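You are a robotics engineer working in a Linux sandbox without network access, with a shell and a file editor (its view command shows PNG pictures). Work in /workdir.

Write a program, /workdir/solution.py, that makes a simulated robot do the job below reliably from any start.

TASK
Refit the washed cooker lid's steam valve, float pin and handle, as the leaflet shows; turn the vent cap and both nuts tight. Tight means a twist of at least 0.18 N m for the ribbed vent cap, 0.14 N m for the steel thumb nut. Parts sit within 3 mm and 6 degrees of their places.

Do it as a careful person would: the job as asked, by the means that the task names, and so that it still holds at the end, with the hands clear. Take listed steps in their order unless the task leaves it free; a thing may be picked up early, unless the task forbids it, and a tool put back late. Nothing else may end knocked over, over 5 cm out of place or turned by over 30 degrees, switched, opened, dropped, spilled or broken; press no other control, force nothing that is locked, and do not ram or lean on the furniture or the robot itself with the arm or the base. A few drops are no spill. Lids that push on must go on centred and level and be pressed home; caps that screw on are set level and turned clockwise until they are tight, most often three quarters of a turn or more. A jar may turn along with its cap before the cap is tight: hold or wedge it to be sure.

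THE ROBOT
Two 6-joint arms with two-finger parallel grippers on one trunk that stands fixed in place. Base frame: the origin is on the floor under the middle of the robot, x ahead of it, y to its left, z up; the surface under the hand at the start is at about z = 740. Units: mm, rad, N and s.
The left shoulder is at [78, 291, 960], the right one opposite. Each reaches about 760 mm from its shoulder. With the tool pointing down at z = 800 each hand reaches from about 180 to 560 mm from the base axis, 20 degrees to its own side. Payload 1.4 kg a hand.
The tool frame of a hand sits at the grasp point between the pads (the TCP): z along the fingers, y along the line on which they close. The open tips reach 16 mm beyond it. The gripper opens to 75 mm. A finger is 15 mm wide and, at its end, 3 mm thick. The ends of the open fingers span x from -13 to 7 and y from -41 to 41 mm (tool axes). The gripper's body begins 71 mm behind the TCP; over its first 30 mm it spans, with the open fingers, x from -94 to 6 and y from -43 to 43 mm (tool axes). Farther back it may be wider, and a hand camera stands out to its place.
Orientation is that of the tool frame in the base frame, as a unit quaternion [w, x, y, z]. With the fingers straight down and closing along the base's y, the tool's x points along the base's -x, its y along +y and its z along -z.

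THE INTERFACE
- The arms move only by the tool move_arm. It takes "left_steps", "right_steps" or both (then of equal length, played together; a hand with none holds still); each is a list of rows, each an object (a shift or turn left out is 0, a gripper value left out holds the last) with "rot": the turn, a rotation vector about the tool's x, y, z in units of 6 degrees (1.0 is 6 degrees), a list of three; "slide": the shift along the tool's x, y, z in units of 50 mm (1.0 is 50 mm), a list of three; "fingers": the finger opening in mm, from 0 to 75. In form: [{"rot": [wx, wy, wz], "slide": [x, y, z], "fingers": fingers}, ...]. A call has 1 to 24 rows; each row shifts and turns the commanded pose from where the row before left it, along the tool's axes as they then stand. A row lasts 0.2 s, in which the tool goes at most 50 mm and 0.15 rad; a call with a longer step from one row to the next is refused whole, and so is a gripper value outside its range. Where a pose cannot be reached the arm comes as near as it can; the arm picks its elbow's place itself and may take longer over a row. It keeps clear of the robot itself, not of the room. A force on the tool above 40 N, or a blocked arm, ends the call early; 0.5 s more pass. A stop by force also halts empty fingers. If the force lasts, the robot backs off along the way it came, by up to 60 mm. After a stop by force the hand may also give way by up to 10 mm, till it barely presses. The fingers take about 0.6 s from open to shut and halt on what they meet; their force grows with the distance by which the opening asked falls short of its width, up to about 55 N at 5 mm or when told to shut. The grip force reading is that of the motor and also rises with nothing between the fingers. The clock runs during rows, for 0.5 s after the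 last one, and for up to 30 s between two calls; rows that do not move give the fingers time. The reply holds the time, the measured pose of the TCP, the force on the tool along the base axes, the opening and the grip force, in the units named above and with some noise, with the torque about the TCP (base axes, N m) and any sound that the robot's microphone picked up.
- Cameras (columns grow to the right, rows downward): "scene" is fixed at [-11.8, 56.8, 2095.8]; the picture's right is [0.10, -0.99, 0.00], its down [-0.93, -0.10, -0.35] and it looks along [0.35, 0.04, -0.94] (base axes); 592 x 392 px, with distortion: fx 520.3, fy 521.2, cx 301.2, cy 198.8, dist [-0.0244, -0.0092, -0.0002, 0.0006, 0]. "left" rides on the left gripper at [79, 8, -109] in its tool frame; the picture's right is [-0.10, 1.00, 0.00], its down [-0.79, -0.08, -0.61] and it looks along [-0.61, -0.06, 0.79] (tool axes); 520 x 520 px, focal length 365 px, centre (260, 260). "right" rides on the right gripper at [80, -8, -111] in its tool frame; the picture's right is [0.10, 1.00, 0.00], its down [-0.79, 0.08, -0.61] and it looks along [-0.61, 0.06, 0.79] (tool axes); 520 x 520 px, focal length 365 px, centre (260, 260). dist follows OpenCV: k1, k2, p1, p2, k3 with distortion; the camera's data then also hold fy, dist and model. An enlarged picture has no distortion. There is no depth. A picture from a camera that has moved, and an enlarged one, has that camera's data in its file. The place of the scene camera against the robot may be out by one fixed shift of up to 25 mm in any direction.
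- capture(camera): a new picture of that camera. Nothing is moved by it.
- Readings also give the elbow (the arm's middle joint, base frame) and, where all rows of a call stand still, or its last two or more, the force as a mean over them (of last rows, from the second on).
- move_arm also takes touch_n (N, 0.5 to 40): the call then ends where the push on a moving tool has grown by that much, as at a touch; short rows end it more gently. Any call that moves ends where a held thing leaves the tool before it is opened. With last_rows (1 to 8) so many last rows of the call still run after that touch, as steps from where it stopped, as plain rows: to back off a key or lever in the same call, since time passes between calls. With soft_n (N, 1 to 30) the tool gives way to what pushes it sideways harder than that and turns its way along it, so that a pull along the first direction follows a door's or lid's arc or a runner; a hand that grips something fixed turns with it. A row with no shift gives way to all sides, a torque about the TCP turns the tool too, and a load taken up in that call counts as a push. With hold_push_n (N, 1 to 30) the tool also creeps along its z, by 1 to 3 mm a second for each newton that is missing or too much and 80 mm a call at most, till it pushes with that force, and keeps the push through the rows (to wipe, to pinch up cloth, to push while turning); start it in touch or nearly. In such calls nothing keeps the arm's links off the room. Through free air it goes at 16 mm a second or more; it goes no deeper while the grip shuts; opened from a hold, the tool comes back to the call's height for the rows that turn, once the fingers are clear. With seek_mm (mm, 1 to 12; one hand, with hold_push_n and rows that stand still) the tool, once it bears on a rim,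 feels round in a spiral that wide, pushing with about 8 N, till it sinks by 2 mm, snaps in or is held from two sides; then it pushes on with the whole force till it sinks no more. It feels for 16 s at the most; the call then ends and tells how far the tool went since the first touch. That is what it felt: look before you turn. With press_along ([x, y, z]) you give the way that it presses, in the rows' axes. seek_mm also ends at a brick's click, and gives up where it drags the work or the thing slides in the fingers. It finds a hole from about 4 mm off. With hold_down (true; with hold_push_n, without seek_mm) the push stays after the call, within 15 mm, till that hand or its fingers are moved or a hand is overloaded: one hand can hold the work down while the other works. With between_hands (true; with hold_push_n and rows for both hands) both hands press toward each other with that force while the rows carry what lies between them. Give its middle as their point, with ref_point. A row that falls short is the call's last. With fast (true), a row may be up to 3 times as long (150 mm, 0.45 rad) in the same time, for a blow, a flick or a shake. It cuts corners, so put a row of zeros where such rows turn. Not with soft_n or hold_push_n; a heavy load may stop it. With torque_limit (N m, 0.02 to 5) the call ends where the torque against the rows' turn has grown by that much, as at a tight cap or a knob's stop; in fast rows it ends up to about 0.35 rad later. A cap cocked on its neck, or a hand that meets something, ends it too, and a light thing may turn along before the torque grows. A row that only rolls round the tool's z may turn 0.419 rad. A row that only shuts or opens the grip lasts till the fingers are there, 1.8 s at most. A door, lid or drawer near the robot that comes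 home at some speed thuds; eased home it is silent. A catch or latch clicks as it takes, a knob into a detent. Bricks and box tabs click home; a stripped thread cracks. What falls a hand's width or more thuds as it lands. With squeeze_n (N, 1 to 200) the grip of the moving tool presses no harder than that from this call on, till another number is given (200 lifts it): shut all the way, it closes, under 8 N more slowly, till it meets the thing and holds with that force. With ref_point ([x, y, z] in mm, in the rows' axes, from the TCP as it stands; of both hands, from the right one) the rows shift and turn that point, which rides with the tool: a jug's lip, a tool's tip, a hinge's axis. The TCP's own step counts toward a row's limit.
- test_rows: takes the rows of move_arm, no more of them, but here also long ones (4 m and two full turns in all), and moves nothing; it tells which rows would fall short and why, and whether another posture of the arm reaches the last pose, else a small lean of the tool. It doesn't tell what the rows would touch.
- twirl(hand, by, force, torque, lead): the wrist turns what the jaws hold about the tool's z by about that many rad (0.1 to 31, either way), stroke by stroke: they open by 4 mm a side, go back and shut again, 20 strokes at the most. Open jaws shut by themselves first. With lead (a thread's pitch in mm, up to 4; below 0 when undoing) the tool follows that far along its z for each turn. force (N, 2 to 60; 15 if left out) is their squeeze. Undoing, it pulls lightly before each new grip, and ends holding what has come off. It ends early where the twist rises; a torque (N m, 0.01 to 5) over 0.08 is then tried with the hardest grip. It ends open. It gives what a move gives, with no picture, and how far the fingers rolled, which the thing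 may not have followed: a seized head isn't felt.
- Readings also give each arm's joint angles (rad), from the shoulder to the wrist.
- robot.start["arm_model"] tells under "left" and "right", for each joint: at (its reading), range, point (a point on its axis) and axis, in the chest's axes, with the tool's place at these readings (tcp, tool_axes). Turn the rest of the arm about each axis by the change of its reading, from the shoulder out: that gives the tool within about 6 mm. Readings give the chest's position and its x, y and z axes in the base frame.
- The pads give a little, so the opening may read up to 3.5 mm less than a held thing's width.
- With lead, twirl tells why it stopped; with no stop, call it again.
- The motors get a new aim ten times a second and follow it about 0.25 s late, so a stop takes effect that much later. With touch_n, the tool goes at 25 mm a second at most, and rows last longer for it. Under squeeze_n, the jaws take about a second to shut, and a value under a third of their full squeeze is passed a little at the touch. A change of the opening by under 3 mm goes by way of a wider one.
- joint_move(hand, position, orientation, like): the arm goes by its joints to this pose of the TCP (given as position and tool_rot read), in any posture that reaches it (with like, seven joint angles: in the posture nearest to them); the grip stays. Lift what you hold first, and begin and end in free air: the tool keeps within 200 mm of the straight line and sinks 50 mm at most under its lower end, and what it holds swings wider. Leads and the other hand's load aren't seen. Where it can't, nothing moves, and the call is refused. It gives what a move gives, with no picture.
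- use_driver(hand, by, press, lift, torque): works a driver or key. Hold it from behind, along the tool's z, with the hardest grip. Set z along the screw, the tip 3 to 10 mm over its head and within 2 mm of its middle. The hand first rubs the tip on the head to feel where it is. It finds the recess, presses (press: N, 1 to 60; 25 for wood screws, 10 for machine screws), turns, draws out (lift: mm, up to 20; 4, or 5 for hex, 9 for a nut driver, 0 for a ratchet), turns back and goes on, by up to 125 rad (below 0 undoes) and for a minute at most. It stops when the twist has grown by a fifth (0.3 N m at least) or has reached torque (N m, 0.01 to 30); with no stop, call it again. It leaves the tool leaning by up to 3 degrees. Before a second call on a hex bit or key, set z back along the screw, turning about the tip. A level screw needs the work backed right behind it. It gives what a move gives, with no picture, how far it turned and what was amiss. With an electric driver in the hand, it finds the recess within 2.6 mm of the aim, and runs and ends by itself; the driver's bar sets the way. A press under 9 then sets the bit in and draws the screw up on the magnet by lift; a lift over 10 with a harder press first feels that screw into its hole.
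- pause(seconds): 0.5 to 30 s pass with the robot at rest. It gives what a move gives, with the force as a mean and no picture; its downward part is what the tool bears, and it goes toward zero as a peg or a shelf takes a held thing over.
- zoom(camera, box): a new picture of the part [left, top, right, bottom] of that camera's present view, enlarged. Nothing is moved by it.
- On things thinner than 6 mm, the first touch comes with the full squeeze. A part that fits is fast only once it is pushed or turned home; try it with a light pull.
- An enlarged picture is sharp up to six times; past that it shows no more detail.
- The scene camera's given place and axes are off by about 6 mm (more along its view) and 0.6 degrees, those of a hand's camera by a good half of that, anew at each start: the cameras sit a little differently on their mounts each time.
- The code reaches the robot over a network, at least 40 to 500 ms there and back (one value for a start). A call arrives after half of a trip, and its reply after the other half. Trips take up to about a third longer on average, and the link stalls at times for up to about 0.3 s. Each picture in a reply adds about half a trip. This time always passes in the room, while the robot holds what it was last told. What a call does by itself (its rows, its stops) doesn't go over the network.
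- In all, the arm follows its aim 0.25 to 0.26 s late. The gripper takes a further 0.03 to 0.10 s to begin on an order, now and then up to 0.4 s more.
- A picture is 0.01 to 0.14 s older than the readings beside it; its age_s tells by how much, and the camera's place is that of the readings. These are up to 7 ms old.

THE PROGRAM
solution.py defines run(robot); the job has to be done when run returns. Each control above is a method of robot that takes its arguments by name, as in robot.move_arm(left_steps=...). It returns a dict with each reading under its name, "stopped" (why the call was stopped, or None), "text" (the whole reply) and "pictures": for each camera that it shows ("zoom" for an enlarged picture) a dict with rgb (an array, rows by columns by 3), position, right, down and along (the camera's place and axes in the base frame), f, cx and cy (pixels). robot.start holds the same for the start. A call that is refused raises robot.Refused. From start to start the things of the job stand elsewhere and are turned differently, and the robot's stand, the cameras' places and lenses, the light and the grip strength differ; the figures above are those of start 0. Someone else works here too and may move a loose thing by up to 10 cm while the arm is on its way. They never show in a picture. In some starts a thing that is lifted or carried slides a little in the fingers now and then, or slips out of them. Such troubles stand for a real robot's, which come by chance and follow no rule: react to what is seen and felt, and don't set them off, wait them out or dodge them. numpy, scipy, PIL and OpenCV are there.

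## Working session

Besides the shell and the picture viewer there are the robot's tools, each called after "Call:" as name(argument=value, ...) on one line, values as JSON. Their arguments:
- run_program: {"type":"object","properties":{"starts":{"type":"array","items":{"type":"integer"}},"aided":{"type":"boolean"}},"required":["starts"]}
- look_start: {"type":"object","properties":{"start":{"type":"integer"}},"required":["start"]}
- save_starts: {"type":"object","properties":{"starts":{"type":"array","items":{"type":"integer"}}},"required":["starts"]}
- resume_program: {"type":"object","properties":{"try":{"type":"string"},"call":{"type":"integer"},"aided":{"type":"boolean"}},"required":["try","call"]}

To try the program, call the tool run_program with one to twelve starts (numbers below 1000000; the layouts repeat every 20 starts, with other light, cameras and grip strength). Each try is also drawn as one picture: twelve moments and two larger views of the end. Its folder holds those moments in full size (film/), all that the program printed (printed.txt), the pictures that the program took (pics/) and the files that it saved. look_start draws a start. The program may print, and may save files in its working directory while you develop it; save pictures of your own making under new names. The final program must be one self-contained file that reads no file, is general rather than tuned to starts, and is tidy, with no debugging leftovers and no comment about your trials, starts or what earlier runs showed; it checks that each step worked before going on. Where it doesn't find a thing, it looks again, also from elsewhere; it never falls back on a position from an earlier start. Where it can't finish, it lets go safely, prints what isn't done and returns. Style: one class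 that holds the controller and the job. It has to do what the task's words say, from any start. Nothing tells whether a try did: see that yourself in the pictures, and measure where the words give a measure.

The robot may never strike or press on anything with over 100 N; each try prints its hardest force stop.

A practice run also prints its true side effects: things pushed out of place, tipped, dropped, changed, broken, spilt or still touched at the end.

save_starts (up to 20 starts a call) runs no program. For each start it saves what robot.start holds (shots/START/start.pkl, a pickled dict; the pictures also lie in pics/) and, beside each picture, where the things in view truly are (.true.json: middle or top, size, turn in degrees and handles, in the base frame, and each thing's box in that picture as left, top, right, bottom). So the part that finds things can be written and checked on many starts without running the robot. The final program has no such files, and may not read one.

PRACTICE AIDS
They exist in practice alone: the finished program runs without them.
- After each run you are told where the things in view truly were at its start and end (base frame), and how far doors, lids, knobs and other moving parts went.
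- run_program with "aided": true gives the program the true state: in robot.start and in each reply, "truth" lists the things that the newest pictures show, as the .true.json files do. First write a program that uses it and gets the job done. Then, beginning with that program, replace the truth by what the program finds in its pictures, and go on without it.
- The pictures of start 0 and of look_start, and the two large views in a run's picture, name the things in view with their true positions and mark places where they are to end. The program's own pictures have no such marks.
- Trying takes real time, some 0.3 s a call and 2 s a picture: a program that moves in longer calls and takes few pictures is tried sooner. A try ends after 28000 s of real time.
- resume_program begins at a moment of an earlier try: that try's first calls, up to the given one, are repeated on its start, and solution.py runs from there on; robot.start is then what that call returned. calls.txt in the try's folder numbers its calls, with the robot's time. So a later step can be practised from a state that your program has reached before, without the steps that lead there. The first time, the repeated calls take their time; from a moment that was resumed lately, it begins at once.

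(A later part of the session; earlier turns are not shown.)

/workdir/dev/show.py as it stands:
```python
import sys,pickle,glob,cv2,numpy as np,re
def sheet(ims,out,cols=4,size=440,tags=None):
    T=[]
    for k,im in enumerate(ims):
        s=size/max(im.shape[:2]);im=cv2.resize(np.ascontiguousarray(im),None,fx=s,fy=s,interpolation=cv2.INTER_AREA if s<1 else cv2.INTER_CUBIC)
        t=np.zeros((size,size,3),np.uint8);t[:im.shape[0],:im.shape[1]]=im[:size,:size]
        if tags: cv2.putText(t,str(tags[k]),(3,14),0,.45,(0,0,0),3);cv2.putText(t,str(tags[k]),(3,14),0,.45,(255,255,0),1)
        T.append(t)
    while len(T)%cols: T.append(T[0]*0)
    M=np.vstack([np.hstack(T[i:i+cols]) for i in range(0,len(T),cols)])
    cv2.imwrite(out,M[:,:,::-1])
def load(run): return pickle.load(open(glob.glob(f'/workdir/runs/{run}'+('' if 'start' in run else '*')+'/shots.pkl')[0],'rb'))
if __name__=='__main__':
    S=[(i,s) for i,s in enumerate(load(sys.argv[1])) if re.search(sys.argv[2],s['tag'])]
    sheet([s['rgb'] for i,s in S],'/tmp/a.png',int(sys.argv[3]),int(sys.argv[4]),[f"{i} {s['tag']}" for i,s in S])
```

```bash
cd /workdir; cat runs/017_start1/log.txt | cut -c1-260
```

```text
[68 166s] STATE 68 sealing ring
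[68 167s] PLAN sealing ring left True -1.5486396190120466 144.99999999999997
[71 174s] hover sealing ring 0.92 [ 0.25 -0.22 -0.02  3.21  2.54 -0.67]
[73 177s]    steer [ 0.19  0.12 -0.12  1.04 -1.65  1.31] sag [0. 0. 0. 0. 0. 0.]
[74 179s]    steer [ 0.11 -0.24 -0.01  3.47 -0.73 -0.46] sag [ 1.22  2.27 -3.2   3.2   1.05 -0.28]
[75 179s]    steer [-0.34 -0.44 -0.18  1.54 -1.24  2.19] sag [ 1.36  5.47 -6.4   5.49  2.09 -0.95]
[76 180s]    steer [0.21 0.   0.14 0.28 0.38 0.56] sag [ 1.33  4.24 -6.13  2.83  0.22 -1.17]
[77 183s] gripped 51.9 58.0
[79 187s] hold sealing ring 0.75 [-0.24 -0.14  0.1  -0.11 -0.59  1.1 ] [ 6.6  -0.07 19.24]
[83 195s] hold sealing ring 0.81 [-0.04 -0.02  0.02 -0.    0.    0.05] [ 6.59 -0.07 19.29]
[83 195s] lid 0.73 0.8 [-0.04 -0.11 -0.21  1.   -2.42  0.74]
[84 198s]    steer [-0.25 -0.33  0.11  1.24  2.84 -0.53] sag [ 1.53  4.46 -7.72  4.65  2.01 -1.02]
[85 199s]    steer [ 0.1  -0.15  0.23  0.35  0.42  1.71] sag [-0.77  1.26 -4.52  1.45  0.84 -2.07]
[86 201s]    steer [-0.17  0.   -0.27  0.26 -0.88 -1.06] sag [-0.65  0.12 -4.88  2.43  2.76 -1.3 ]
[87 202s]    steer [-0.28  0.07  0.07 -0.81  0.13  0.34] sag [-0.72  1.42 -5.37  1.01  0.75 -2.29]
[88 204s]    steer [ 0.06 -0.17 -0.04  0.31 -0.91  1.95] sag [-1.03 -1.05 -2.17 -1.54 -0.73 -1.04]
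[89 205s]    steer [ 0.01 -0.13  0.19  0.41  1.46  0.15] sag [-0.31 -1.29 -4.54  0.25  0.29 -1.25]
[91 208s] hold sealing ring 0.79 [-0.02  0.05  0.01  0.06  0.03 -0.13] [ 6.65 -0.04 19.16]
[91 208s] lid 0.8 0.81 [-0.02 -0.2  -0.17  1.48 -1.93  0.35]
[91 208s] miss [ -0.02  -0.25   0.19   1.01   1.9  -21.24]
[92 210s]    steer [-0.22 -0.11 -0.27 -1.21 -2.25  0.82] sag [-1.1  -3.   -1.34 -2.14  1.02 -1.06]
[93 212s]    steer [-0.06 -0.13  0.04  1.08  0.88  0.91] sag [ 0.28 -4.76  1.33 -4.48 -0.06 -0.94]
[94 213s]    steer [ 0.11  0.33  0.17 -1.64 -1.06  0.39] sag [-0.62 -5.17  1.07 -4.77 -0.32 -1.5 ]
[95 215s]    steer [-0.16 -0.1   0.    1.65  0.29  1.83] sag [ 0.66 -4.75 -1.43 -1.57  0.72  0.79]
[97 217s] hold sealing ring 0.79 [-0.02  0.03  0.02 -0.01 -0.02  0.02] [ 6.64 -0.07 19.18]
[97 218s] lid 0.81 0.82 [ 0.02 -0.21 -0.14  0.8  -2.56 -0.08]
[97 218s] miss [ -0.16  -0.12   0.     0.99  -0.34 -19.53]
[100 225s] hold sealing ring 0.62 [ 0.02 -0.34 -0.02 -0.14  0.02 -0.03] [ 6.5  -0.05 19.15]
[100 225s] lid 0.8 0.82 [-0.12 -0.14 -0.08  0.84 -1.89  0.4 ]
[100 225s] DOWN [-0.39 -0.71  0.    0.91 -0.79  4.2 ] lag [ 0.19  0.18  0.01  0.12 -0.36 -5.01] F [-3.2  1.5  0.9] M [ 0.02 -0.03 -0.03] [([555.0, 1.0, 786.0], -135.0, 0)]
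[105 234s] seated sealing ring 0.77 0.89 [-0.01 -0.09  0.17  0.5  -0.54 -0.15]
[105 234s] [([555.0, 2.0, 782.0], -135.0, 0)]
[106 235s] STATE 106 valve body
[106 238s] PLAN valve body left True -1.2062053979264884 144.99999999999997
[109 245s] hover valve body 0.7 [ 0.61  0.09  0.03  3.01  7.06 -3.52]
[111 248s]    steer [-0.06  0.25 -0.03  0.23 -1.19 -0.25] sag [-0.33 -4.1  -4.63  0.32 -0.34  0.35]
[112 249s]    steer [ 0.18  0.39 -0.13 -1.82 -0.87 -0.66] sag [ 0.9  -2.65 -7.07  3.43 -0.52  1.68]
[113 250s]    steer [ 0.08 -0.14 -0.1   0.45  0.07  0.43] sag [ 2.96 -2.56 -6.94  6.34  0.7   2.38]
[114 251s]    steer [ 0.11  0.   -0.06  0.13  0.92  0.43] sag [ 3.05 -3.01 -6.66  5.27  1.05  1.4 ]
[115 253s] gripped 31.5 57.6
[117 258s] hold valve body 0.73 [-0.06  0.05  0.05  1.56 -0.9   0.69] [17.01 -0.12 32.01]
[121 271s] hold valve body 0.67 [ 0.02  0.25 -0.03  0.25 -0.   -0.29] [17.25 -0.12 31.72]
[121 272s] lid 0.75 0.78 [-0.06 -0.07 -0.2   0.99 -2.43  0.67]
[122 275s]    steer [-0.07 -0.41  0.11  2.2   0.98 -0.66] sag [ 2.05 -3.65 -6.62  5.4   1.04 -0.31]
[123 277s]    steer [-0.27  0.14 -0.02 -0.62 -1.74 -1.63] sag [ 1.   -3.41 -4.85  2.2   1.72 -1.16]
[124 279s]    steer [ 0.1   0.03 -0.01  0.79  2.28 -2.14] sag [ 1.69 -2.2  -4.51  0.56  0.28  0.54]
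[125 281s]    steer [ 0.11  0.03 -0.11 -0.79 -0.23 -1.16] sag [ 0.09 -1.85 -1.95 -1.82 -0.27 -1.1 ]
[126 283s]    steer [ 0.16  0.17  0.26  0.58  1.75 -1.91] sag [ 0.62 -2.02 -0.04 -2.96  0.06 -1.63]
[127 284s]    steer [-0.02 -0.19 -0.26 -0.76 -1.14  0.85] sag [-0.39 -0.34 -0.83 -2.26  0.81 -1.2 ]
[129 287s] hold valve body 0.66 [ 0.   -0.03 -0.01  0.04 -0.01 -0.05] [17.29 -0.13 31.68]
[129 287s] lid 0.72 0.76 [-0.03 -0.08  0.14  2.68 -0.17  0.42]
[129 287s] miss [  0.03  -0.17  -0.26   0.9    1.3  -20.38]
[130 290s]    steer [-0.07  0.13  0.16  0.17  0.06  2.32] sag [ 0.57 -2.29  2.02 -4.41  0.75 -2.23]
[131 292s]    steer [ 0.11 -0.07 -0.13  0.66  0.06  0.85] sag [ 0.33 -2.31 -1.18 -1.21  0.54 -1.01]
[133 294s] hold valve body 0.66 [-0.   -0.01 -0.01 -0.01  0.01 -0.02] [17.28 -0.13 31.65]
[133 295s] lid 0.7 0.75 [-0.1  -0.16  0.06  2.   -1.06  1.17]
[133 295s] miss [  0.05  -0.15  -0.13   0.08  -0.84 -19.4 ]
[136 301s] hold valve body 0.64 [-0.03 -0.14  0.03 -0.11  0.01  0.11] [17.17 -0.12 31.77]
[136 302s] lid 0.77 0.78 [ 0.01 -0.11 -0.1   0.73 -2.03  0.58]
[136 302s] DOWN [-0.44 -0.39 -0.    1.46 -0.27  2.49] lag [ 0.42  0.1   0.01  0.03  0.81 -4.3 ] F [ 4.1 -2.3 -0.4] M [-0.02  0.03  0.01] [([555.0, 2.0, 795.0], 75.0, 1)]
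[141 310s] seated valve body 0.62 0.71 [ 0.07  0.    0.02  3.29 -2.28 -2.02]
[141 310s] [([555.0, 2.0, 792.0], 75.0, 0)]
[142 312s] STATE 142 valve ball
[142 313s] PLAN valve ball left True -1.0738449020032106 147.0
[145 320s] hover valve ball 0.68 [ 0.01  0.   -0.01  2.54  7.71 -1.84]
[147 323s]    steer [-0.37 -0.2  -0.21  0.71 -2.23  0.16] sag [ 0.21 -1.45 -4.17  0.87  0.68 -2.39]
[148 324s]    steer [ 0.2   0.32  0.22 -0.59  1.23  0.71] sag [ 1.62 -1.82 -3.67 -0.03 -1.85 -1.06]
[149 325s]    steer [-0.13  0.29  0.12 -1.52 -0.44 -0.27] sag [ 1.07 -2.52 -5.45  3.17  0.29 -1.1 ]
[150 326s]    steer [ 0.15 -0.38 -0.19  1.31  0.44  0.77] sag [ 1.05 -3.1  -4.96  5.43  0.35 -0.2 ]
[151 327s]    steer [-0.11  0.04  0.12 -1.12 -0.94 -0.45] sag [ 0.93 -3.71 -4.59  2.89  0.01 -1.66]
[152 328s]    steer [ 0.01  0.17  0.16 -0.15  0.85  0.33] sag [ 1.56 -4.2  -2.69  1.94  0.12 -0.05]
[153 330s] gripped 14.0 58.3
[155 334s] hold valve ball 0.68 [ 0.01  0.02 -0.01 -0.79 -1.04  1.23] [ 3.06 -0.15 14.94]
[159 345s] hold valve ball 0.53 [ 0.   -0.   -0.    0.28  0.05 -0.6 ] [ 3.34 -0.11 14.34]
[159 345s] lid 0.79 0.8 [-0.01 -0.11 -0.1   1.32 -2.39  0.78]
[160 347s]    steer [-0.03 -0.07  0.32  1.44  0.28 -2.51] sag [ 0.73 -4.35 -4.07  4.6   0.56  0.04]
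[161 348s]    steer [ 0.03  0.02 -0.15  0.26 -1.17 -0.05] sag [ 0.28 -1.55 -5.23  2.45  1.61  1.48]
[162 349s]    steer [-0.15 -0.42  0.07  2.26  0.12  1.97] sag [ 0.84  0.9  -8.43  4.97  1.43  1.05]
[163 350s]    steer [ 0.12  0.12 -0.01 -1.22 -0.5   0.69] sag [  0.14   0.94 -10.45   3.89   1.78   0.58]
[164 352s]    steer [-0.2  -0.29 -0.08  1.32 -1.13  2.23] sag [  1.     0.23 -10.64   5.94   2.48   1.03]
[166 354s] hold valve ball 0.63 [ 0.   -0.   -0.01  0.01 -0.02  0.09] [ 3.35 -0.13 14.43]
[166 355s] lid 0.73 0.74 [-0.01 -0.11  0.05  2.4  -1.1   1.05]
[166 355s] miss [-0.2  -0.29 -0.08  2.35  0.24 -6.4 ]
[167 356s]    steer [-0.09 -0.05  0.07 -0.09 -0.4   0.54] sag [  1.1    0.58 -13.84   6.41   2.07   0.76]
[169 359s] hold valve ball 0.57 [ 0.   -0.   -0.   -0.02 -0.01  0.04] [ 3.33 -0.14 14.47]
[169 359s] lid 0.75 0.76 [-0.11 -0.07  0.04  3.03 -0.46  0.68]
[169 359s] miss [-0.09 -0.05  0.07  0.55  0.3  -8.89]
[172 365s] hold valve ball 0.66 [-0.02 -0.02  0.03  0.06  0.02 -0.11] [ 3.39 -0.11 14.37]
[172 365s] lid 0.72 0.73 [-0.04 -0.18  0.11  2.78 -0.45  0.49]
[172 365s] DOWN [ 0.    0.    0.    0.51 -0.8   1.69] lag [ 0.05  0.34  0.07  0.91 -0.09 -2.07] F [-0.9 -0.3  0.4] M [ 0.03  0.03 -0.01] [([555.0, 1.0, 810.0], 134.0, 6)]
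[177 374s] seated valve ball 0.37 0.79 [-0.06  0.04  0.06  2.77 -2.93  0.88]
[177 374s] [([555.0, 2.0, 809.0], 134.0, 16)]
[178 376s] STATE 178 vent cap
[178 377s] PLAN vent cap left True -0.31245788458626955 144.99999999999997
[181 383s] hover vent cap 0.8 [0.63 0.06 0.04 3.01 4.92 1.42]
[183 386s]    steer [-0.03  0.11 -0.13 -2.22 -1.32 -2.21] sag [  1.33  -0.12 -13.14   5.79   2.19   1.55]
[184 387s]    steer [ 0.12  0.24  0.17 -2.5   1.18 -1.95] sag [ 2.13 -1.75 -9.94  2.59  1.98  1.59]
[185 388s]    steer [-0.06  0.83 -0.26 -3.04 -1.63 -2.95] sag [ 1.57 -3.25 -6.74  0.26  3.13  1.57]
[186 389s]    steer [ 0.02 -0.01  0.13 -0.35  0.65 -1.57] sag [ 2.46 -2.02 -6.76  3.46  2.42  0.88]
[187 391s]    steer [-0.14  0.47 -0.05 -1.32 -0.93 -2.85] sag [ 2.11 -1.52 -5.01  1.12  2.85  1.25]
[188 392s]    steer [ 0.11  0.24 -0.08 -0.46  0.6  -1.54] sag [ 2.48  0.75 -6.09  3.24  2.15  1.74]
[189 393s]    steer [ 0.09  0.1  -0.09 -0.08 -1.29 -1.39] sag [ 2.21  2.39 -7.46  4.7   2.37  0.55]
[190 394s]    steer [ 0.06 -0.01  0.02 -1.09  0.28  0.47] sag [ 3.34  3.69 -7.97  4.59  3.21  0.6 ]
[191 396s] gripped 49.6 58.7
[193 402s] hold vent cap 0.71 [-0.02 -1.1  -0.01  2.48 -0.34  5.35] [16.03 -0.11 25.63]
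[197 414s] hold vent cap 0.74 [-0.02  0.01  0.01 -0.11  0.03  0.16] [15.92 -0.09 25.78]
[197 414s] lid 0.75 0.77 [ 0.06 -0.06 -0.13  2.12 -2.79  1.37]
[198 417s]    steer [-0.15 -0.22  0.15  0.19  0.59  0.87] sag [ 3.23  1.44 -4.77  3.13  3.59  0.39]
[199 419s]    steer [ 0.04 -0.04  0.07 -0.41 -0.86 -3.75] sag [ 2.87 -1.76 -1.57 -0.07  3.91  1.04]
[200 421s]    steer [ 0.06 -0.05  0.07  1.93  0.35  2.07] sag [ 3.75 -1.26  1.63 -3.27  4.99  1.95]
[201 423s]    steer [-0.4  -0.18 -0.2  -0.33 -2.04  2.92] sag [ 3.02  1.94 -1.57 -0.07  5.29  1.44]
[202 425s]    steer [-0.13 -0.15 -0.13  1.78  1.9   2.07] sag [ 3.74 -0.32 -0.86 -1.03  3.45  1.91]
[204 428s] hold vent cap 0.73 [ 0.02 -0.01 -0.01  0.05 -0.01 -0.04] [15.97 -0.1  25.74]
[204 428s] lid 0.78 0.81 [-0.02 -0.07 -0.1   1.31 -3.2   1.11]
[204 428s] miss [ -0.19  -0.17  -0.13   1.09   1.44 -33.23]
[205 431s]    steer [-0.28 -0.39 -0.14  0.68 -1.55  3.95] sag [ 1.7  -1.14 -1.98 -0.49  1.59 -0.37]
[206 433s]    steer [-0.09 -0.27  0.19  0.81  1.51  0.77] sag [ 2.22 -3.06 -3.22 -0.66  1.08 -0.58]
[207 435s]    steer [-0.16 -0.05 -0.24 -0.5  -2.4   1.59] sag [ 1.23 -6.26 -0.02 -3.86  1.64 -0.52]
[208 437s]    steer [ 0.04 -0.19  0.22  1.67  0.81  1.51] sag [ 2.51 -5.6  -3.22 -1.9   0.76 -0.42]
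[210 440s] hold vent cap 0.73 [-0.01 -0.01  0.01  0.02 -0.01 -0.04] [15.98 -0.11 25.7 ]
[210 440s] lid 0.79 0.8 [-0.02 -0.04 -0.19  1.17 -2.87  1.16]
[210 440s] miss [  0.03  -0.14   0.22   1.73   1.09 -33.49]
[211 443s]    steer [-0.1  -0.13 -0.2  -0.73 -2.06  1.81] sag [ 1.81 -4.39 -6.42  0.23  2.   -0.24]
[212 445s]    steer [-0.15  0.02  0.13  0.97  0.67  0.59] sag [ 3.18 -5.35 -7.02  0.6   1.87 -0.16]
[213 447s]    steer [ 0.14 -0.08 -0.13 -0.58 -1.05  0.14] sag [ 2.21 -4.63 -9.14  1.61  1.05  0.37]
[214 448s]    steer [-0.05 -0.01  0.17  0.41  0.94 -1.43] sag [ 3.33 -4.63 -9.36  1.8   2.1  -0.09]
[216 451s] hold vent cap 0.74 [-0.02 -0.01  0.   -0.05  0.04  0.06] [15.94 -0.06 25.77]
[216 451s] lid 0.79 0.75 [-0.03 -0.01 -0.05  1.63 -2.85  1.03]
[216 451s] miss [ -0.07   0.05   0.17   0.71   1.03 -36.56]
[217 454s]    steer [ 0.22  0.47 -0.01 -0.76 -0.3  -2.68] sag [ 2.63 -5.13 -6.16 -1.23  2.16  0.49]
[218 455s]    steer [-0.04  0.04  0.07  0.24  0.25 -1.86] sag [ 3.01 -1.93 -9.36  1.97  2.07  0.95]
[219 457s]    steer [-0.04  0.05  0.07 -0.17  0.04 -0.75] sag [ 2.71 -1.08 -8.09 -0.02  1.84  1.32]
[221 459s] hold vent cap 0.7 [-0.04  0.07  0.02  0.22  0.06 -0.27] [16.16 -0.   25.49]
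[221 460s] lid 0.71 0.77 [-0.01 -0.1   0.04  2.04 -1.73  0.62]
[221 460s] OVER [ 0.09  0.09  0.   -0.4  -0.98 16.17] lag [-0.18 -0.19  0.12  0.61 -1.61 -1.13] F [-0.1  0.1  0.3] M [0.02 0.05 0.  ] [([555.0, 0.0, 821.0], -165.0, 0)]
[222 461s] STATE 222 over
[225 466s] hold vent cap 0.74 [-0.04  0.08  0.03  0.2   0.04 -0.24] [16.36  0.04 25.25]
[225 467s] lid 0.72 0.77 [ 0.05 -0.07 -0.04  1.51 -2.36  1.15]
[225 467s] DOWN [ 0.36  0.18  0.   -0.85  1.12  5.52] lag [-0.42 -0.26  0.03  0.97 -3.04 -2.3 ] F [ 0.9 -0.9  0.4] M [ 0.04  0.04 -0.05] [([555.0, 2.0, 811.0], -165.0, 0)]
[228 474s] hold vent cap 0.73 [ 0.03 -0.07 -0.01 -0.33 -0.11  0.39] [16.03 -0.07 25.64]
[228 474s] lid 0.71 0.77 [ 0.17 -0.11 -0.15  1.02 -3.12  0.72]
[228 474s] DOWN2 [-0.13  0.11  0.   -0.02  0.46  3.81] lag [-0.21 -0.14  0.2   0.67 -2.39 -7.29] F [ 3.5 -2.1  3.9] M [ 0.05  0.14 -0.03] [([556.0, 1.0, 809.0], -165.0, 0)]
[229 477s] STATE 229 down
[229 477s] [-30. -25. -20. -15. -10.  -5.   0.   5.  10.  15.  20.  25.  30.]
[232 487s] hold vent cap 0.72 [ 0.01  0.33 -0.02  0.16 -0.04 -0.18] [16.19 -0.1  25.46]
[232 487s] lid 0.74 0.78 [ 0.15 -0.09 -0.08  3.41 -2.7   1.41]
[232 487s] TURN -25 [-0.    0.   -0.    0.03  0.38  3.63] lag [-0.07  0.1  -0.71 -0.18 -0.46 -5.29] F [-1.1  0.9  0.5] M [-0.26 -0.17  0.05] [([556.0, 1.0, 809.0], 171.0, 0)]
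[235 496s] hold vent cap 0.72 [ 0.02  0.08 -0.01  0.06  0.03 -0.05] [16.25 -0.07 25.41]
[235 496s] lid 0.71 0.74 [ 0.39 -0.2  -0.22  2.97 -2.11  2.32]
[235 496s] TURN -30 [-0.32  0.1  -0.    1.56 -0.46  2.45] lag [ 0.08  0.13 -0.72 -1.66 -0.39 -5.21] F [-0.8  0.2  2.5] M [-0.04  0.    0.08] [([556.0, 1.0, 809.0], 166.0, 0)]
[236 499s] STATE 236 turned
```

```bash
cd /workdir; for r in 21 26; do echo == $r; grep -v -e steer -e STATE -e '] hold' runs/017_start$r/log.txt | cut -c1-230; done; echo == 6; grep -v -e steer -e STATE -e '] hold' runs/017_start6/log.txt | cut -c1-230 | tail -22
```

```text
== 21
[63 170s] PLAN float pin left True -0.9137161686851233 135.0
[66 178s] hover float pin 0.55 [-0.28  0.01  0.    0.78  3.59 -0.46]
[72 188s] gripped 14.4 57.8
[78 205s] lid 0.82 0.83 [-0.27 -0.26  0.01  1.1  -3.55  1.26]
[85 218s] lid 0.8 0.83 [-0.2  -0.18  0.02  0.87 -3.56  1.12]
[85 218s] miss [  0.33   0.74  -0.11  -1.97   2.79 -18.19]
[91 230s] lid 0.77 0.8 [-0.26 -0.17  0.04  1.58 -2.95  1.25]
[91 230s] miss [  0.04  -0.16   0.26   1.85   1.67 -17.17]
[94 236s] lid 0.65 0.8 [-0.28 -0.21  0.24  2.69 -1.51  1.05]
[94 236s] miss [ -0.13   0.04  -0.17   0.73   1.5  -17.87]
[97 245s] lid 0.59 0.53 [-0.04 -0.17  0.21 -1.47  0.12  1.95]
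[97 245s] DOWN [-0.67 -0.72 -0.    5.77 -3.76  6.93] lag [ 0.38  0.68 -0.17 -1.37  2.42 -9.06] F [-1.1 -0.3  1.9] M [0.05 0.06 0.03] [([555.0, -89.0, 799.0], -44.0, 1)]
[102 256s] seated float pin 0.82 0.76 [ 1.23  1.38  0.01  1.57 -1.84 -1.27]
[102 256s] [([555.0, -89.0, 790.0], -44.0, 0)]
[103 260s] PLAN handle right True -0.4260631598824968 165.0
[108 273s] hover handle 0.77 [-0.06  0.62  0.17 -0.04 -0.92  0.83]
[114 284s] gripped 17.0 57.9
[121 304s] lid 0.79 0.8 [ 0.22  0.12  0.08 -1.72  2.67 -0.59]
[128 319s] lid 0.78 0.78 [ 0.17  0.05  0.18 -1.83  2.18 -0.32]
[128 319s] miss [ -0.24  -0.15  -0.01   0.55  -0.76 -21.84]
[131 329s] lid 0.75 0.76 [-0.11  0.13  0.08 -1.95  2.2  -1.73]
[131 329s] DOWN [ 0.53 -0.18  0.22 -0.09  1.09  7.32] lag [-0.21  0.06  0.17 -0.44 -0.46 -8.61] F [-3.7 -4.5  3.4] M [0.44 0.03 0.12] [([475.0, -32.0, 801.0], 90.0, 2)]
[136 340s] seated handle 0.82 0.76 [-0.92  0.21 -0.03 -0.01 -0.46  2.26]
[136 340s] [([475.0, -32.0, 798.0], 90.0, 0)]
[137 347s] PLAN left nut right True -0.7109063314935824 160.0
[140 357s] hover left nut 0.47 [-0.59 -0.18 -0.04  0.3  -2.79  1.16]
[146 365s] gripped 20.2 57.7
[152 384s] lid 0.78 0.83 [ 0.02 -0.01  0.01 -0.99  2.81 -0.37]
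[156 393s] lid 0.79 0.82 [ 0.1   0.08 -0.09 -0.69  2.32 -0.36]
[156 393s] miss [ -0.16   0.01   0.16   0.41  -0.15 -16.35]
[159 399s] lid 0.8 0.83 [ 0.05  0.03 -0.04 -0.65  2.11 -0.4 ]
[159 399s] OVER [ 0.09 -0.18 -0.   -0.06 -0.44 15.81] lag [-0.14  0.14  0.26  0.72  0.5  -1.62] F [-1.4 -1.   0.1] M [0.   0.05 0.03] [([476.0, 41.0, 806.0], 30.0, 0), ([589.0, -255.0, 759.0], -141.0, 0)]
[163 413s] lid 0.81 0.82 [-0.02  0.08 -0.1  -0.58  2.25 -0.95]
[163 413s] DOWN [-0.13 -0.02  0.    0.66  0.13 13.43] lag [  0.07   0.39   0.17  -1.13   0.   -11.92] F [2.9 2.6 6.5] M [-0.11  0.1   0.01] [([477.0, 41.0, 803.0], 29.0, 0), ([589.0, -255.0, 759.0], -141.0, 0)]
[166 424s] lid 0.8 0.82 [-0.    0.06 -0.06 -0.55  2.54 -1.28]
[166 424s] DOWN2 [ 0.28 -0.51 -0.    1.03  0.39 13.51] lag [ -0.34   0.84   0.18  -1.3   -0.37 -18.74] F [1.4 1.2 8.3] M [-0.07  0.06  0.01] [([477.0, 42.0, 803.0], 29.0, 1), ([589.0, -255.0, 759.0], -141.0, 0)]
[167 430s] [-100.  -95.  -90.  -85.  -80.  -75.  -70.  -65.  -60.  -55.  -50.  -45.  -40.  -35.  -30.  -25.  -20.  -15.  -10.   -5.    0.    5.   10.   15.   20.   25.   30.   35.   40.   45.   50.   55.]
[170 443s] lid 0.77 0.74 [-0.    0.05 -0.08 -0.97  2.26 -2.12]
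[170 443s] TURN -25 [ 0.81 -0.69 -0.    4.54  2.32 13.31] lag [ -0.69   0.87  -0.18  -4.58   0.26 -14.75] F [-6.2 -6.8  3.8] M [ 0.   -0.01  0.03] [([481.0, 43.0, 804.0], 4.0, 1), ([589.0, -255.0, 759.0], -141.0, 0)]
[173 455s] lid 0.75 0.77 [ 0.09 -0.01  0.04 -0.76  2.05 -1.27]
[173 455s] TURN -50 [ 0.93 -0.79 -0.    7.52  2.89  8.46] lag [ -0.87   1.49   0.04  -7.61  -0.28 -11.99] F [-0.4 -2.5  1.7] M [-0.01  0.01  0.  ] [([485.0, 42.0, 799.0], -21.0, 2), ([589.0, -255.0, 759.0], -141.0, 0)]
[176 465s] lid 0.77 0.79 [ 0.07 -0.4   0.12 -0.59  1.31 -1.31]
[176 465s] TURN -75 [ 1.1  -0.76  0.01  8.14  2.    8.82] lag [ -0.82   1.57   0.02  -8.15   1.06 -12.12] F [-1.8 -3.4  2.5] M [-0.02  0.02  0.04] [([485.0, 40.0, 799.0], -46.0, 2), ([589.0, -255.0, 759.0], -141.0, 0)]
[179 477s] lid 0.81 0.72 [-0.06  0.21  0.06 -0.18  1.69 -0.51]
[179 477s] TURN -100 [ 1.02 -1.89 -0.    8.19 -0.2   8.01] lag [ -0.62   1.73   0.26  -8.1    1.08 -12.29] F [-6.4 -7.2  1.8] M [-0.01 -0.05  0.01] [([484.0, 38.0, 799.0], -72.0, 2), ([589.0, -255.0, 759.0], -141.0, 0)]
== 26
[55 142s] PLAN float pin left True -0.4774225904134455 150.0
[58 151s] hover float pin 0.74 [ 0.33  2.09  0.02  4.    5.05 -0.16]
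[65 162s] gripped 14.5 57.3
[71 182s] lid 0.84 0.87 [-0.31 -0.02 -0.11 -0.42 -3.03  0.56]
[78 196s] lid 0.83 0.85 [-0.31 -0.02 -0.09 -0.71 -3.11  0.68]
[78 196s] miss [ -0.15   0.02   0.19   0.6    0.97 -15.52]
[81 205s] lid 0.83 0.85 [-0.27  0.01 -0.04 -0.51 -2.07  0.13]
[81 205s] DOWN [ 0.09 -0.75  0.    2.16 -2.49 10.6 ] lag [  0.13   0.77   0.12  -2.31   2.31 -12.32] F [-1.1  0.2  1.9] M [ 0.02 -0.04  0.01] [([556.0, 11.0, 802.0], 120.0, 3)]
[86 214s] seated float pin 0.85 0.72 [ 0.66  0.19  0.06  0.75 -0.45 -1.04]
[86 214s] [([555.0, 13.0, 790.0], 109.0, 0)]
[87 217s] PLAN handle right True -0.7100248560237246 150.0
[92 229s] hover handle 0.78 [-0.37  0.67  0.79 -1.59 -1.71  0.58]
[101 243s] gripped 17.2 58.1
[107 261s] lid 0.84 0.84 [ 0.26  0.12  0.23 -1.58  2.75  0.2 ]
[115 277s] lid 0.83 0.84 [0.14 0.11 0.03 0.09 0.49 0.39]
[115 277s] miss [  0.16  -0.05  -0.36   1.58  -0.49 -22.49]
[121 289s] lid 0.81 0.82 [ 0.25  0.13  0.28 -1.77  3.05  0.4 ]
[121 289s] miss [  0.06   0.35   0.02  -2.39   0.53 -23.72]
[127 300s] lid 0.85 0.86 [ 0.22  0.13  0.09 -0.08  0.72  0.13]
[127 300s] miss [ -0.24   0.04  -0.14   0.62  -1.9  -24.09]
[130 310s] lid 0.78 0.78 [ 0.07  0.14  0.13 -0.22  1.32 -0.41]
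[130 310s] DOWN [ 0.42 -0.14  0.11  0.47 -2.07  1.68] lag [ 0.1   0.11 -0.04 -0.26 -1.26 -4.69] F [-7.2 -3.7  2.1] M [-0.13 -0.05 -0.02] [([475.0, 68.0, 800.0], -90.0, 2)]
[135 319s] seated handle 0.84 0.74 [ 0.2   0.83  0.39 -0.02 -1.87  1.82]
[135 319s] [([475.0, 67.0, 798.0], -90.0, 0)]
[136 328s] PLAN left nut left True -0.6717878271309718 160.0
[141 345s] hover left nut 0.46 [-0.24 -0.56  0.   -3.   -0.99  1.21]
[146 352s] gripped 20.4 57.7
[152 369s] lid 0.85 0.85 [ 0.04 -0.09  0.26  0.55  1.49 -0.69]
[160 386s] lid 0.84 0.78 [ 0.13 -0.03  0.09 -0.95 -0.4  -0.4 ]
[160 386s] miss [  0.31   0.38   0.04  -0.46  -0.91 -16.7 ]
[164 395s] lid 0.86 0.79 [ 0.11 -0.03  0.17 -0.27  1.59 -0.32]
[164 395s] OVER [-0.12  0.07  0.   -0.29 -1.79 14.99] lag [-0.29 -0.4   0.22  1.75  0.82  3.4 ] F [-0.6 -0.5 -0.1] M [0.   0.   0.01] [([418.0, -108.0, 759.0], 175.0, 0), ([476.0, 136.0, 805.0], 0.0, 1)]
[168 405s] lid 0.85 0.78 [ 0.26 -0.05  0.08 -0.73  0.47 -1.3 ]
[168 405s] DOWN [-0.15 -0.22 -0.    0.88 -2.22 13.01] lag [  0.18   0.3    0.11  -1.76   1.5  -10.13] F [ 0.1 -0.8  4.9] M [ 0.    0.02 -0.04] [([418.0, -108.0, 759.0], 175.0, 0), ([477.0, 136.0, 803.0], 1.0, 0)]
[171 415s] lid 0.85 0.77 [ 0.19 -0.01  0.18 -0.65  1.26 -0.88]
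[171 415s] DOWN2 [-0.27 -0.5  -0.    1.19 -2.26 13.07] lag [  0.21   0.56  -0.07  -1.85   1.2  -17.42] F [ 0.3 -0.1  6.9] M [0.03 0.04 0.04] [([418.0, -108.0, 759.0], 175.0, 0), ([478.0, 136.0, 803.0], 1.0, 0)]
[172 420s] [-110. -105. -100.  -95.  -90.  -85.  -80.  -75.  -70.  -65.  -60.  -55.  -50.  -45.  -40.  -35.  -30.  -25.  -20.  -15.  -10.   -5.    0.    5.   10.   15.   20.   25.   30.   35.   40.   45.   50.   55.   60.   65.
   70.   75.   80.   85.   90.   95.  100.  105.  110.]
[175 431s] lid 0.83 0.84 [ 0.04  0.08  0.06 -0.57  1.34 -0.65]
[175 431s] TURN -25 [-0.5  -0.83  0.    3.71 -4.33 13.03] lag [  0.74   1.2   -0.36  -3.03   3.63 -15.11] F [-2.  1.  5.] M [0.04 0.03 0.07] [([418.0, -108.0, 759.0], 175.0, 0), ([480.0, 133.0, 803.0], -24.0, 1)]
[178 445s] lid 0.85 0.86 [ 0.04  0.1   0.15 -1.05  0.67 -1.32]
[178 445s] TURN -50 [ 0.15 -0.76 -0.    4.31 -6.46  8.16] lag [ 0.78  1.    0.1  -3.14  6.18 -9.66] F [-2.1  1.8  4.4] M [-0.05  0.04 -0.03] [([418.0, -108.0, 759.0], 175.0, 0), ([480.0, 131.0, 798.0], -49.0, 1)]
[181 456s] lid 0.84 0.82 [-0.22  0.11  0.09 -0.67  1.64 -0.99]
[181 456s] TURN -75 [-0.17 -1.04  0.    2.48 -7.34  8.58] lag [ 0.79  0.65 -0.22 -2.19  4.91 -9.98] F [-1.5  0.5  2. ] M [ 0.03 -0.05  0.04] [([418.0, -108.0, 759.0], 175.0, 0), ([477.0, 130.0, 798.0], -74.0, 1)]
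[184 468s] lid 0.81 0.8 [ 0.03  0.02  0.18 -1.57  0.88 -1.31]
[184 468s] TURN -100 [-0.39 -1.15 -0.    0.42 -8.27  8.14] lag [ 1.23  0.05 -0.23  0.5   6.47 -9.97] F [-3.5  1.9  3.7] M [-0.05  0.02 -0.04] [([418.0, -108.0, 759.0], 175.0, 0), ([474.0, 130.0, 798.0], -99.0, 1)]
[187 478s] lid 0.82 0.79 [ 0.01  0.06  0.17 -1.36  2.07 -0.47]
[187 478s] TURN -110 [-0.69 -1.17  0.   -0.15 -8.14  8.22] lag [  1.23  -0.05  -1.51   1.03   5.43 -10.74] F [ 6.4 -2.3  2. ] M [-0.02  0.03  0.1 ] [([418.0, -108.0, 759.0], 175.0, 0), ([473.0, 130.0, 798.0], -107.0, 1)]
== 6
[151 381s] DOWN [ 0.    0.    0.    0.8  -0.96  0.85] lag [ 0.16  0.2   0.08 -0.05 -0.54 -5.42] F [-0.5 -0.6  1.2] M [ 0.    0.   -0.01] [([555.0, 101.0, 809.0], 3.0, 25)]
[156 394s] seated valve ball 0.62 0.85 [-0.06  0.04  0.08  0.38  0.51  0.97]
[156 394s] [([555.0, 102.0, 809.0], 37.0, 28)]
[157 399s] PLAN vent cap left True -0.12641418335658688 155.0
[160 409s] hover vent cap 0.76 [ 0.19  0.15 -0.01  0.64  3.8  -0.44]
[166 420s] gripped 49.5 57.9
[172 443s] lid 0.7 0.72 [-0.02 -0.02 -0.09  0.11 -2.65  0.2 ]
[176 453s] lid 0.71 0.72 [-0.01 -0.05  0.06  0.54 -1.02 -0.04]
[176 453s] miss [  0.02  -0.16  -0.02   1.03   1.3  -35.45]
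[182 464s] lid 0.7 0.72 [-0.06 -0.02 -0.1  -0.17 -2.59  0.15]
[182 464s] miss [  0.1    0.06   0.11  -0.43  -0.17 -34.61]
[188 478s] lid 0.77 0.78 [-0.01  0.    0.02  0.07 -2.34 -0.11]
[188 478s] OVER [-0.2  -0.17  0.   -0.   -0.66 15.63] lag [ 0.25  0.33  0.03  0.3   1.88 -2.54] F [-6.   2.7 -0.3] M [-0.02 -0.03 -0.03] [([555.0, 100.0, 821.0], 15.0, 1)]
[192 490s] lid 0.83 0.85 [ 0.01 -0.1  -0.02 -0.21 -2.36  0.14]
[192 490s] DOWN [ 0.15  0.21  0.   -0.82  0.65  4.31] lag [ 0.04  0.37 -0.09  0.34 -0.59 -4.46] F [ 1.1 -0.3  0.1] M [ 0.15  0.32 -0.04] [([555.0, 102.0, 809.0], 15.0, 0)]
[195 502s] lid 0.83 0.84 [ 0.01 -0.07 -0.01  0.02 -2.34 -0.06]
[195 502s] DOWN2 [ 0.17  0.33  0.   -0.81  0.65  4.31] lag [-0.26 -0.03 -0.05  1.8  -1.28 -9.34] F [-3.9  1.5  1.4] M [-0.03 -0.03 -0.03] [([555.0, 102.0, 809.0], 15.0, 0)]
[196 507s] [-50. -45. -40. -35. -30. -25. -20. -15. -10.  -5.   0.   5.  10.  15.  20.  25.  30.  35.  40.  45.  50.  55.  60.  65.  70.]
[199 521s] lid 0.82 0.86 [-0.02  0.02 -0.17  0.67 -1.37  0.13]
[199 521s] TURN -25 [ 0.28  0.19 -0.   -0.31  0.62  4.04] lag [-0.25  0.41 -0.77  0.13  0.38 -8.81] F [-2.1  1.3  2.3] M [-0.19 -0.07  0.02] [([556.0, 101.0, 809.0], -9.0, 0)]
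[202 537s] lid 0.82 0.84 [-0.07 -0.04 -0.29  1.9  -2.08  0.21]
[202 537s] TURN -50 [ 0.3  -0.15  0.    0.12  0.71  3.91] lag [-0.12  0.48 -0.68 -1.66  1.15 -8.65] F [-4.3  1.3  2.4] M [0.15 0.45 0.03] [([556.0, 101.0, 809.0], -34.0, 0)]
```

```bash
cd /workdir; python3 dev/vv.py '017_start21:156-180+017_start26:165-188+017_start1:225-236' 6 330; head -c 1500 runs/017_start21/calls.txt
```

```text
1 3.4 s move_arm
2 4.9 s pause
3 9.2 s move_arm
4 10.5 s pause
5 10.8 s capture
6 15.5 s move_arm
7 16.9 s pause
8 17.2 s capture
9 22.4 s move_arm
10 23.7 s pause
11 24.1 s capture
12 29.1 s move_arm
13 30.4 s pause
14 30.8 s capture
15 34.8 s move_arm
16 36.1 s pause
17 36.5 s capture
18 42.3 s move_arm
19 43.6 s pause
20 44.0 s capture
21 47.9 s move_arm
22 49.2 s pause
23 49.5 s capture
24 55.6 s move_arm
25 56.9 s pause
26 57.4 s capture
27 58.5 s zoom
28 63.8 s move_arm
29 65.1 s pause
30 69.5 s move_arm
31 70.8 s pause
32 71.2 s capture
33 75.0 s move_arm
34 76.3 s pause
35 77.6 s pause
36 78.0 s capture
37 82.5 s move_arm
38 83.8 s pause
39 84.2 s capture
40 89.7 s move_arm
41 91.0 s pause
42 91.5 s capture
43 97.2 s move_arm
44 98.6 s pause
45 98.9 s capture
46 103.9 s move_arm
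47 105.2 s pause
48 105.6 s capture
49 110.2 s move_arm
50 111.5 s pause
51 111.8 s capture
52 117.0 s move_arm
53 118.4 s pause
54 118.7 s capture
55 123.8 s move_arm
56 125.1 s pause
57 126.4 s pause
58 126.8 s capture
59 130.9 s move_arm
60 132.3 s pause
61 132.6 s capture
62 133.9 s zoom
63 136.3 s pause
64 142.7 s move_arm
65 144.1 s pause
66 144.4 s zoom
67 146.2 s move_arm
68 148.2 s move_arm
69 149.9 s move_arm
70 151.4 s move_arm
71 152.7 s move_arm
72 154.4 s move_arm
73 156.6 s move_arm
74 156.9 s zoom
75 162.1 s move_arm
76 163.5 s pause
77 163.9 s capture
78 164.4 s zoom
79 166.5 s move_arm
80 168.0 s move_arm
81 169.3 s move_arm
82 170.6 s move_arm
83 171.8 s move_arm
84 172.2 s 
```

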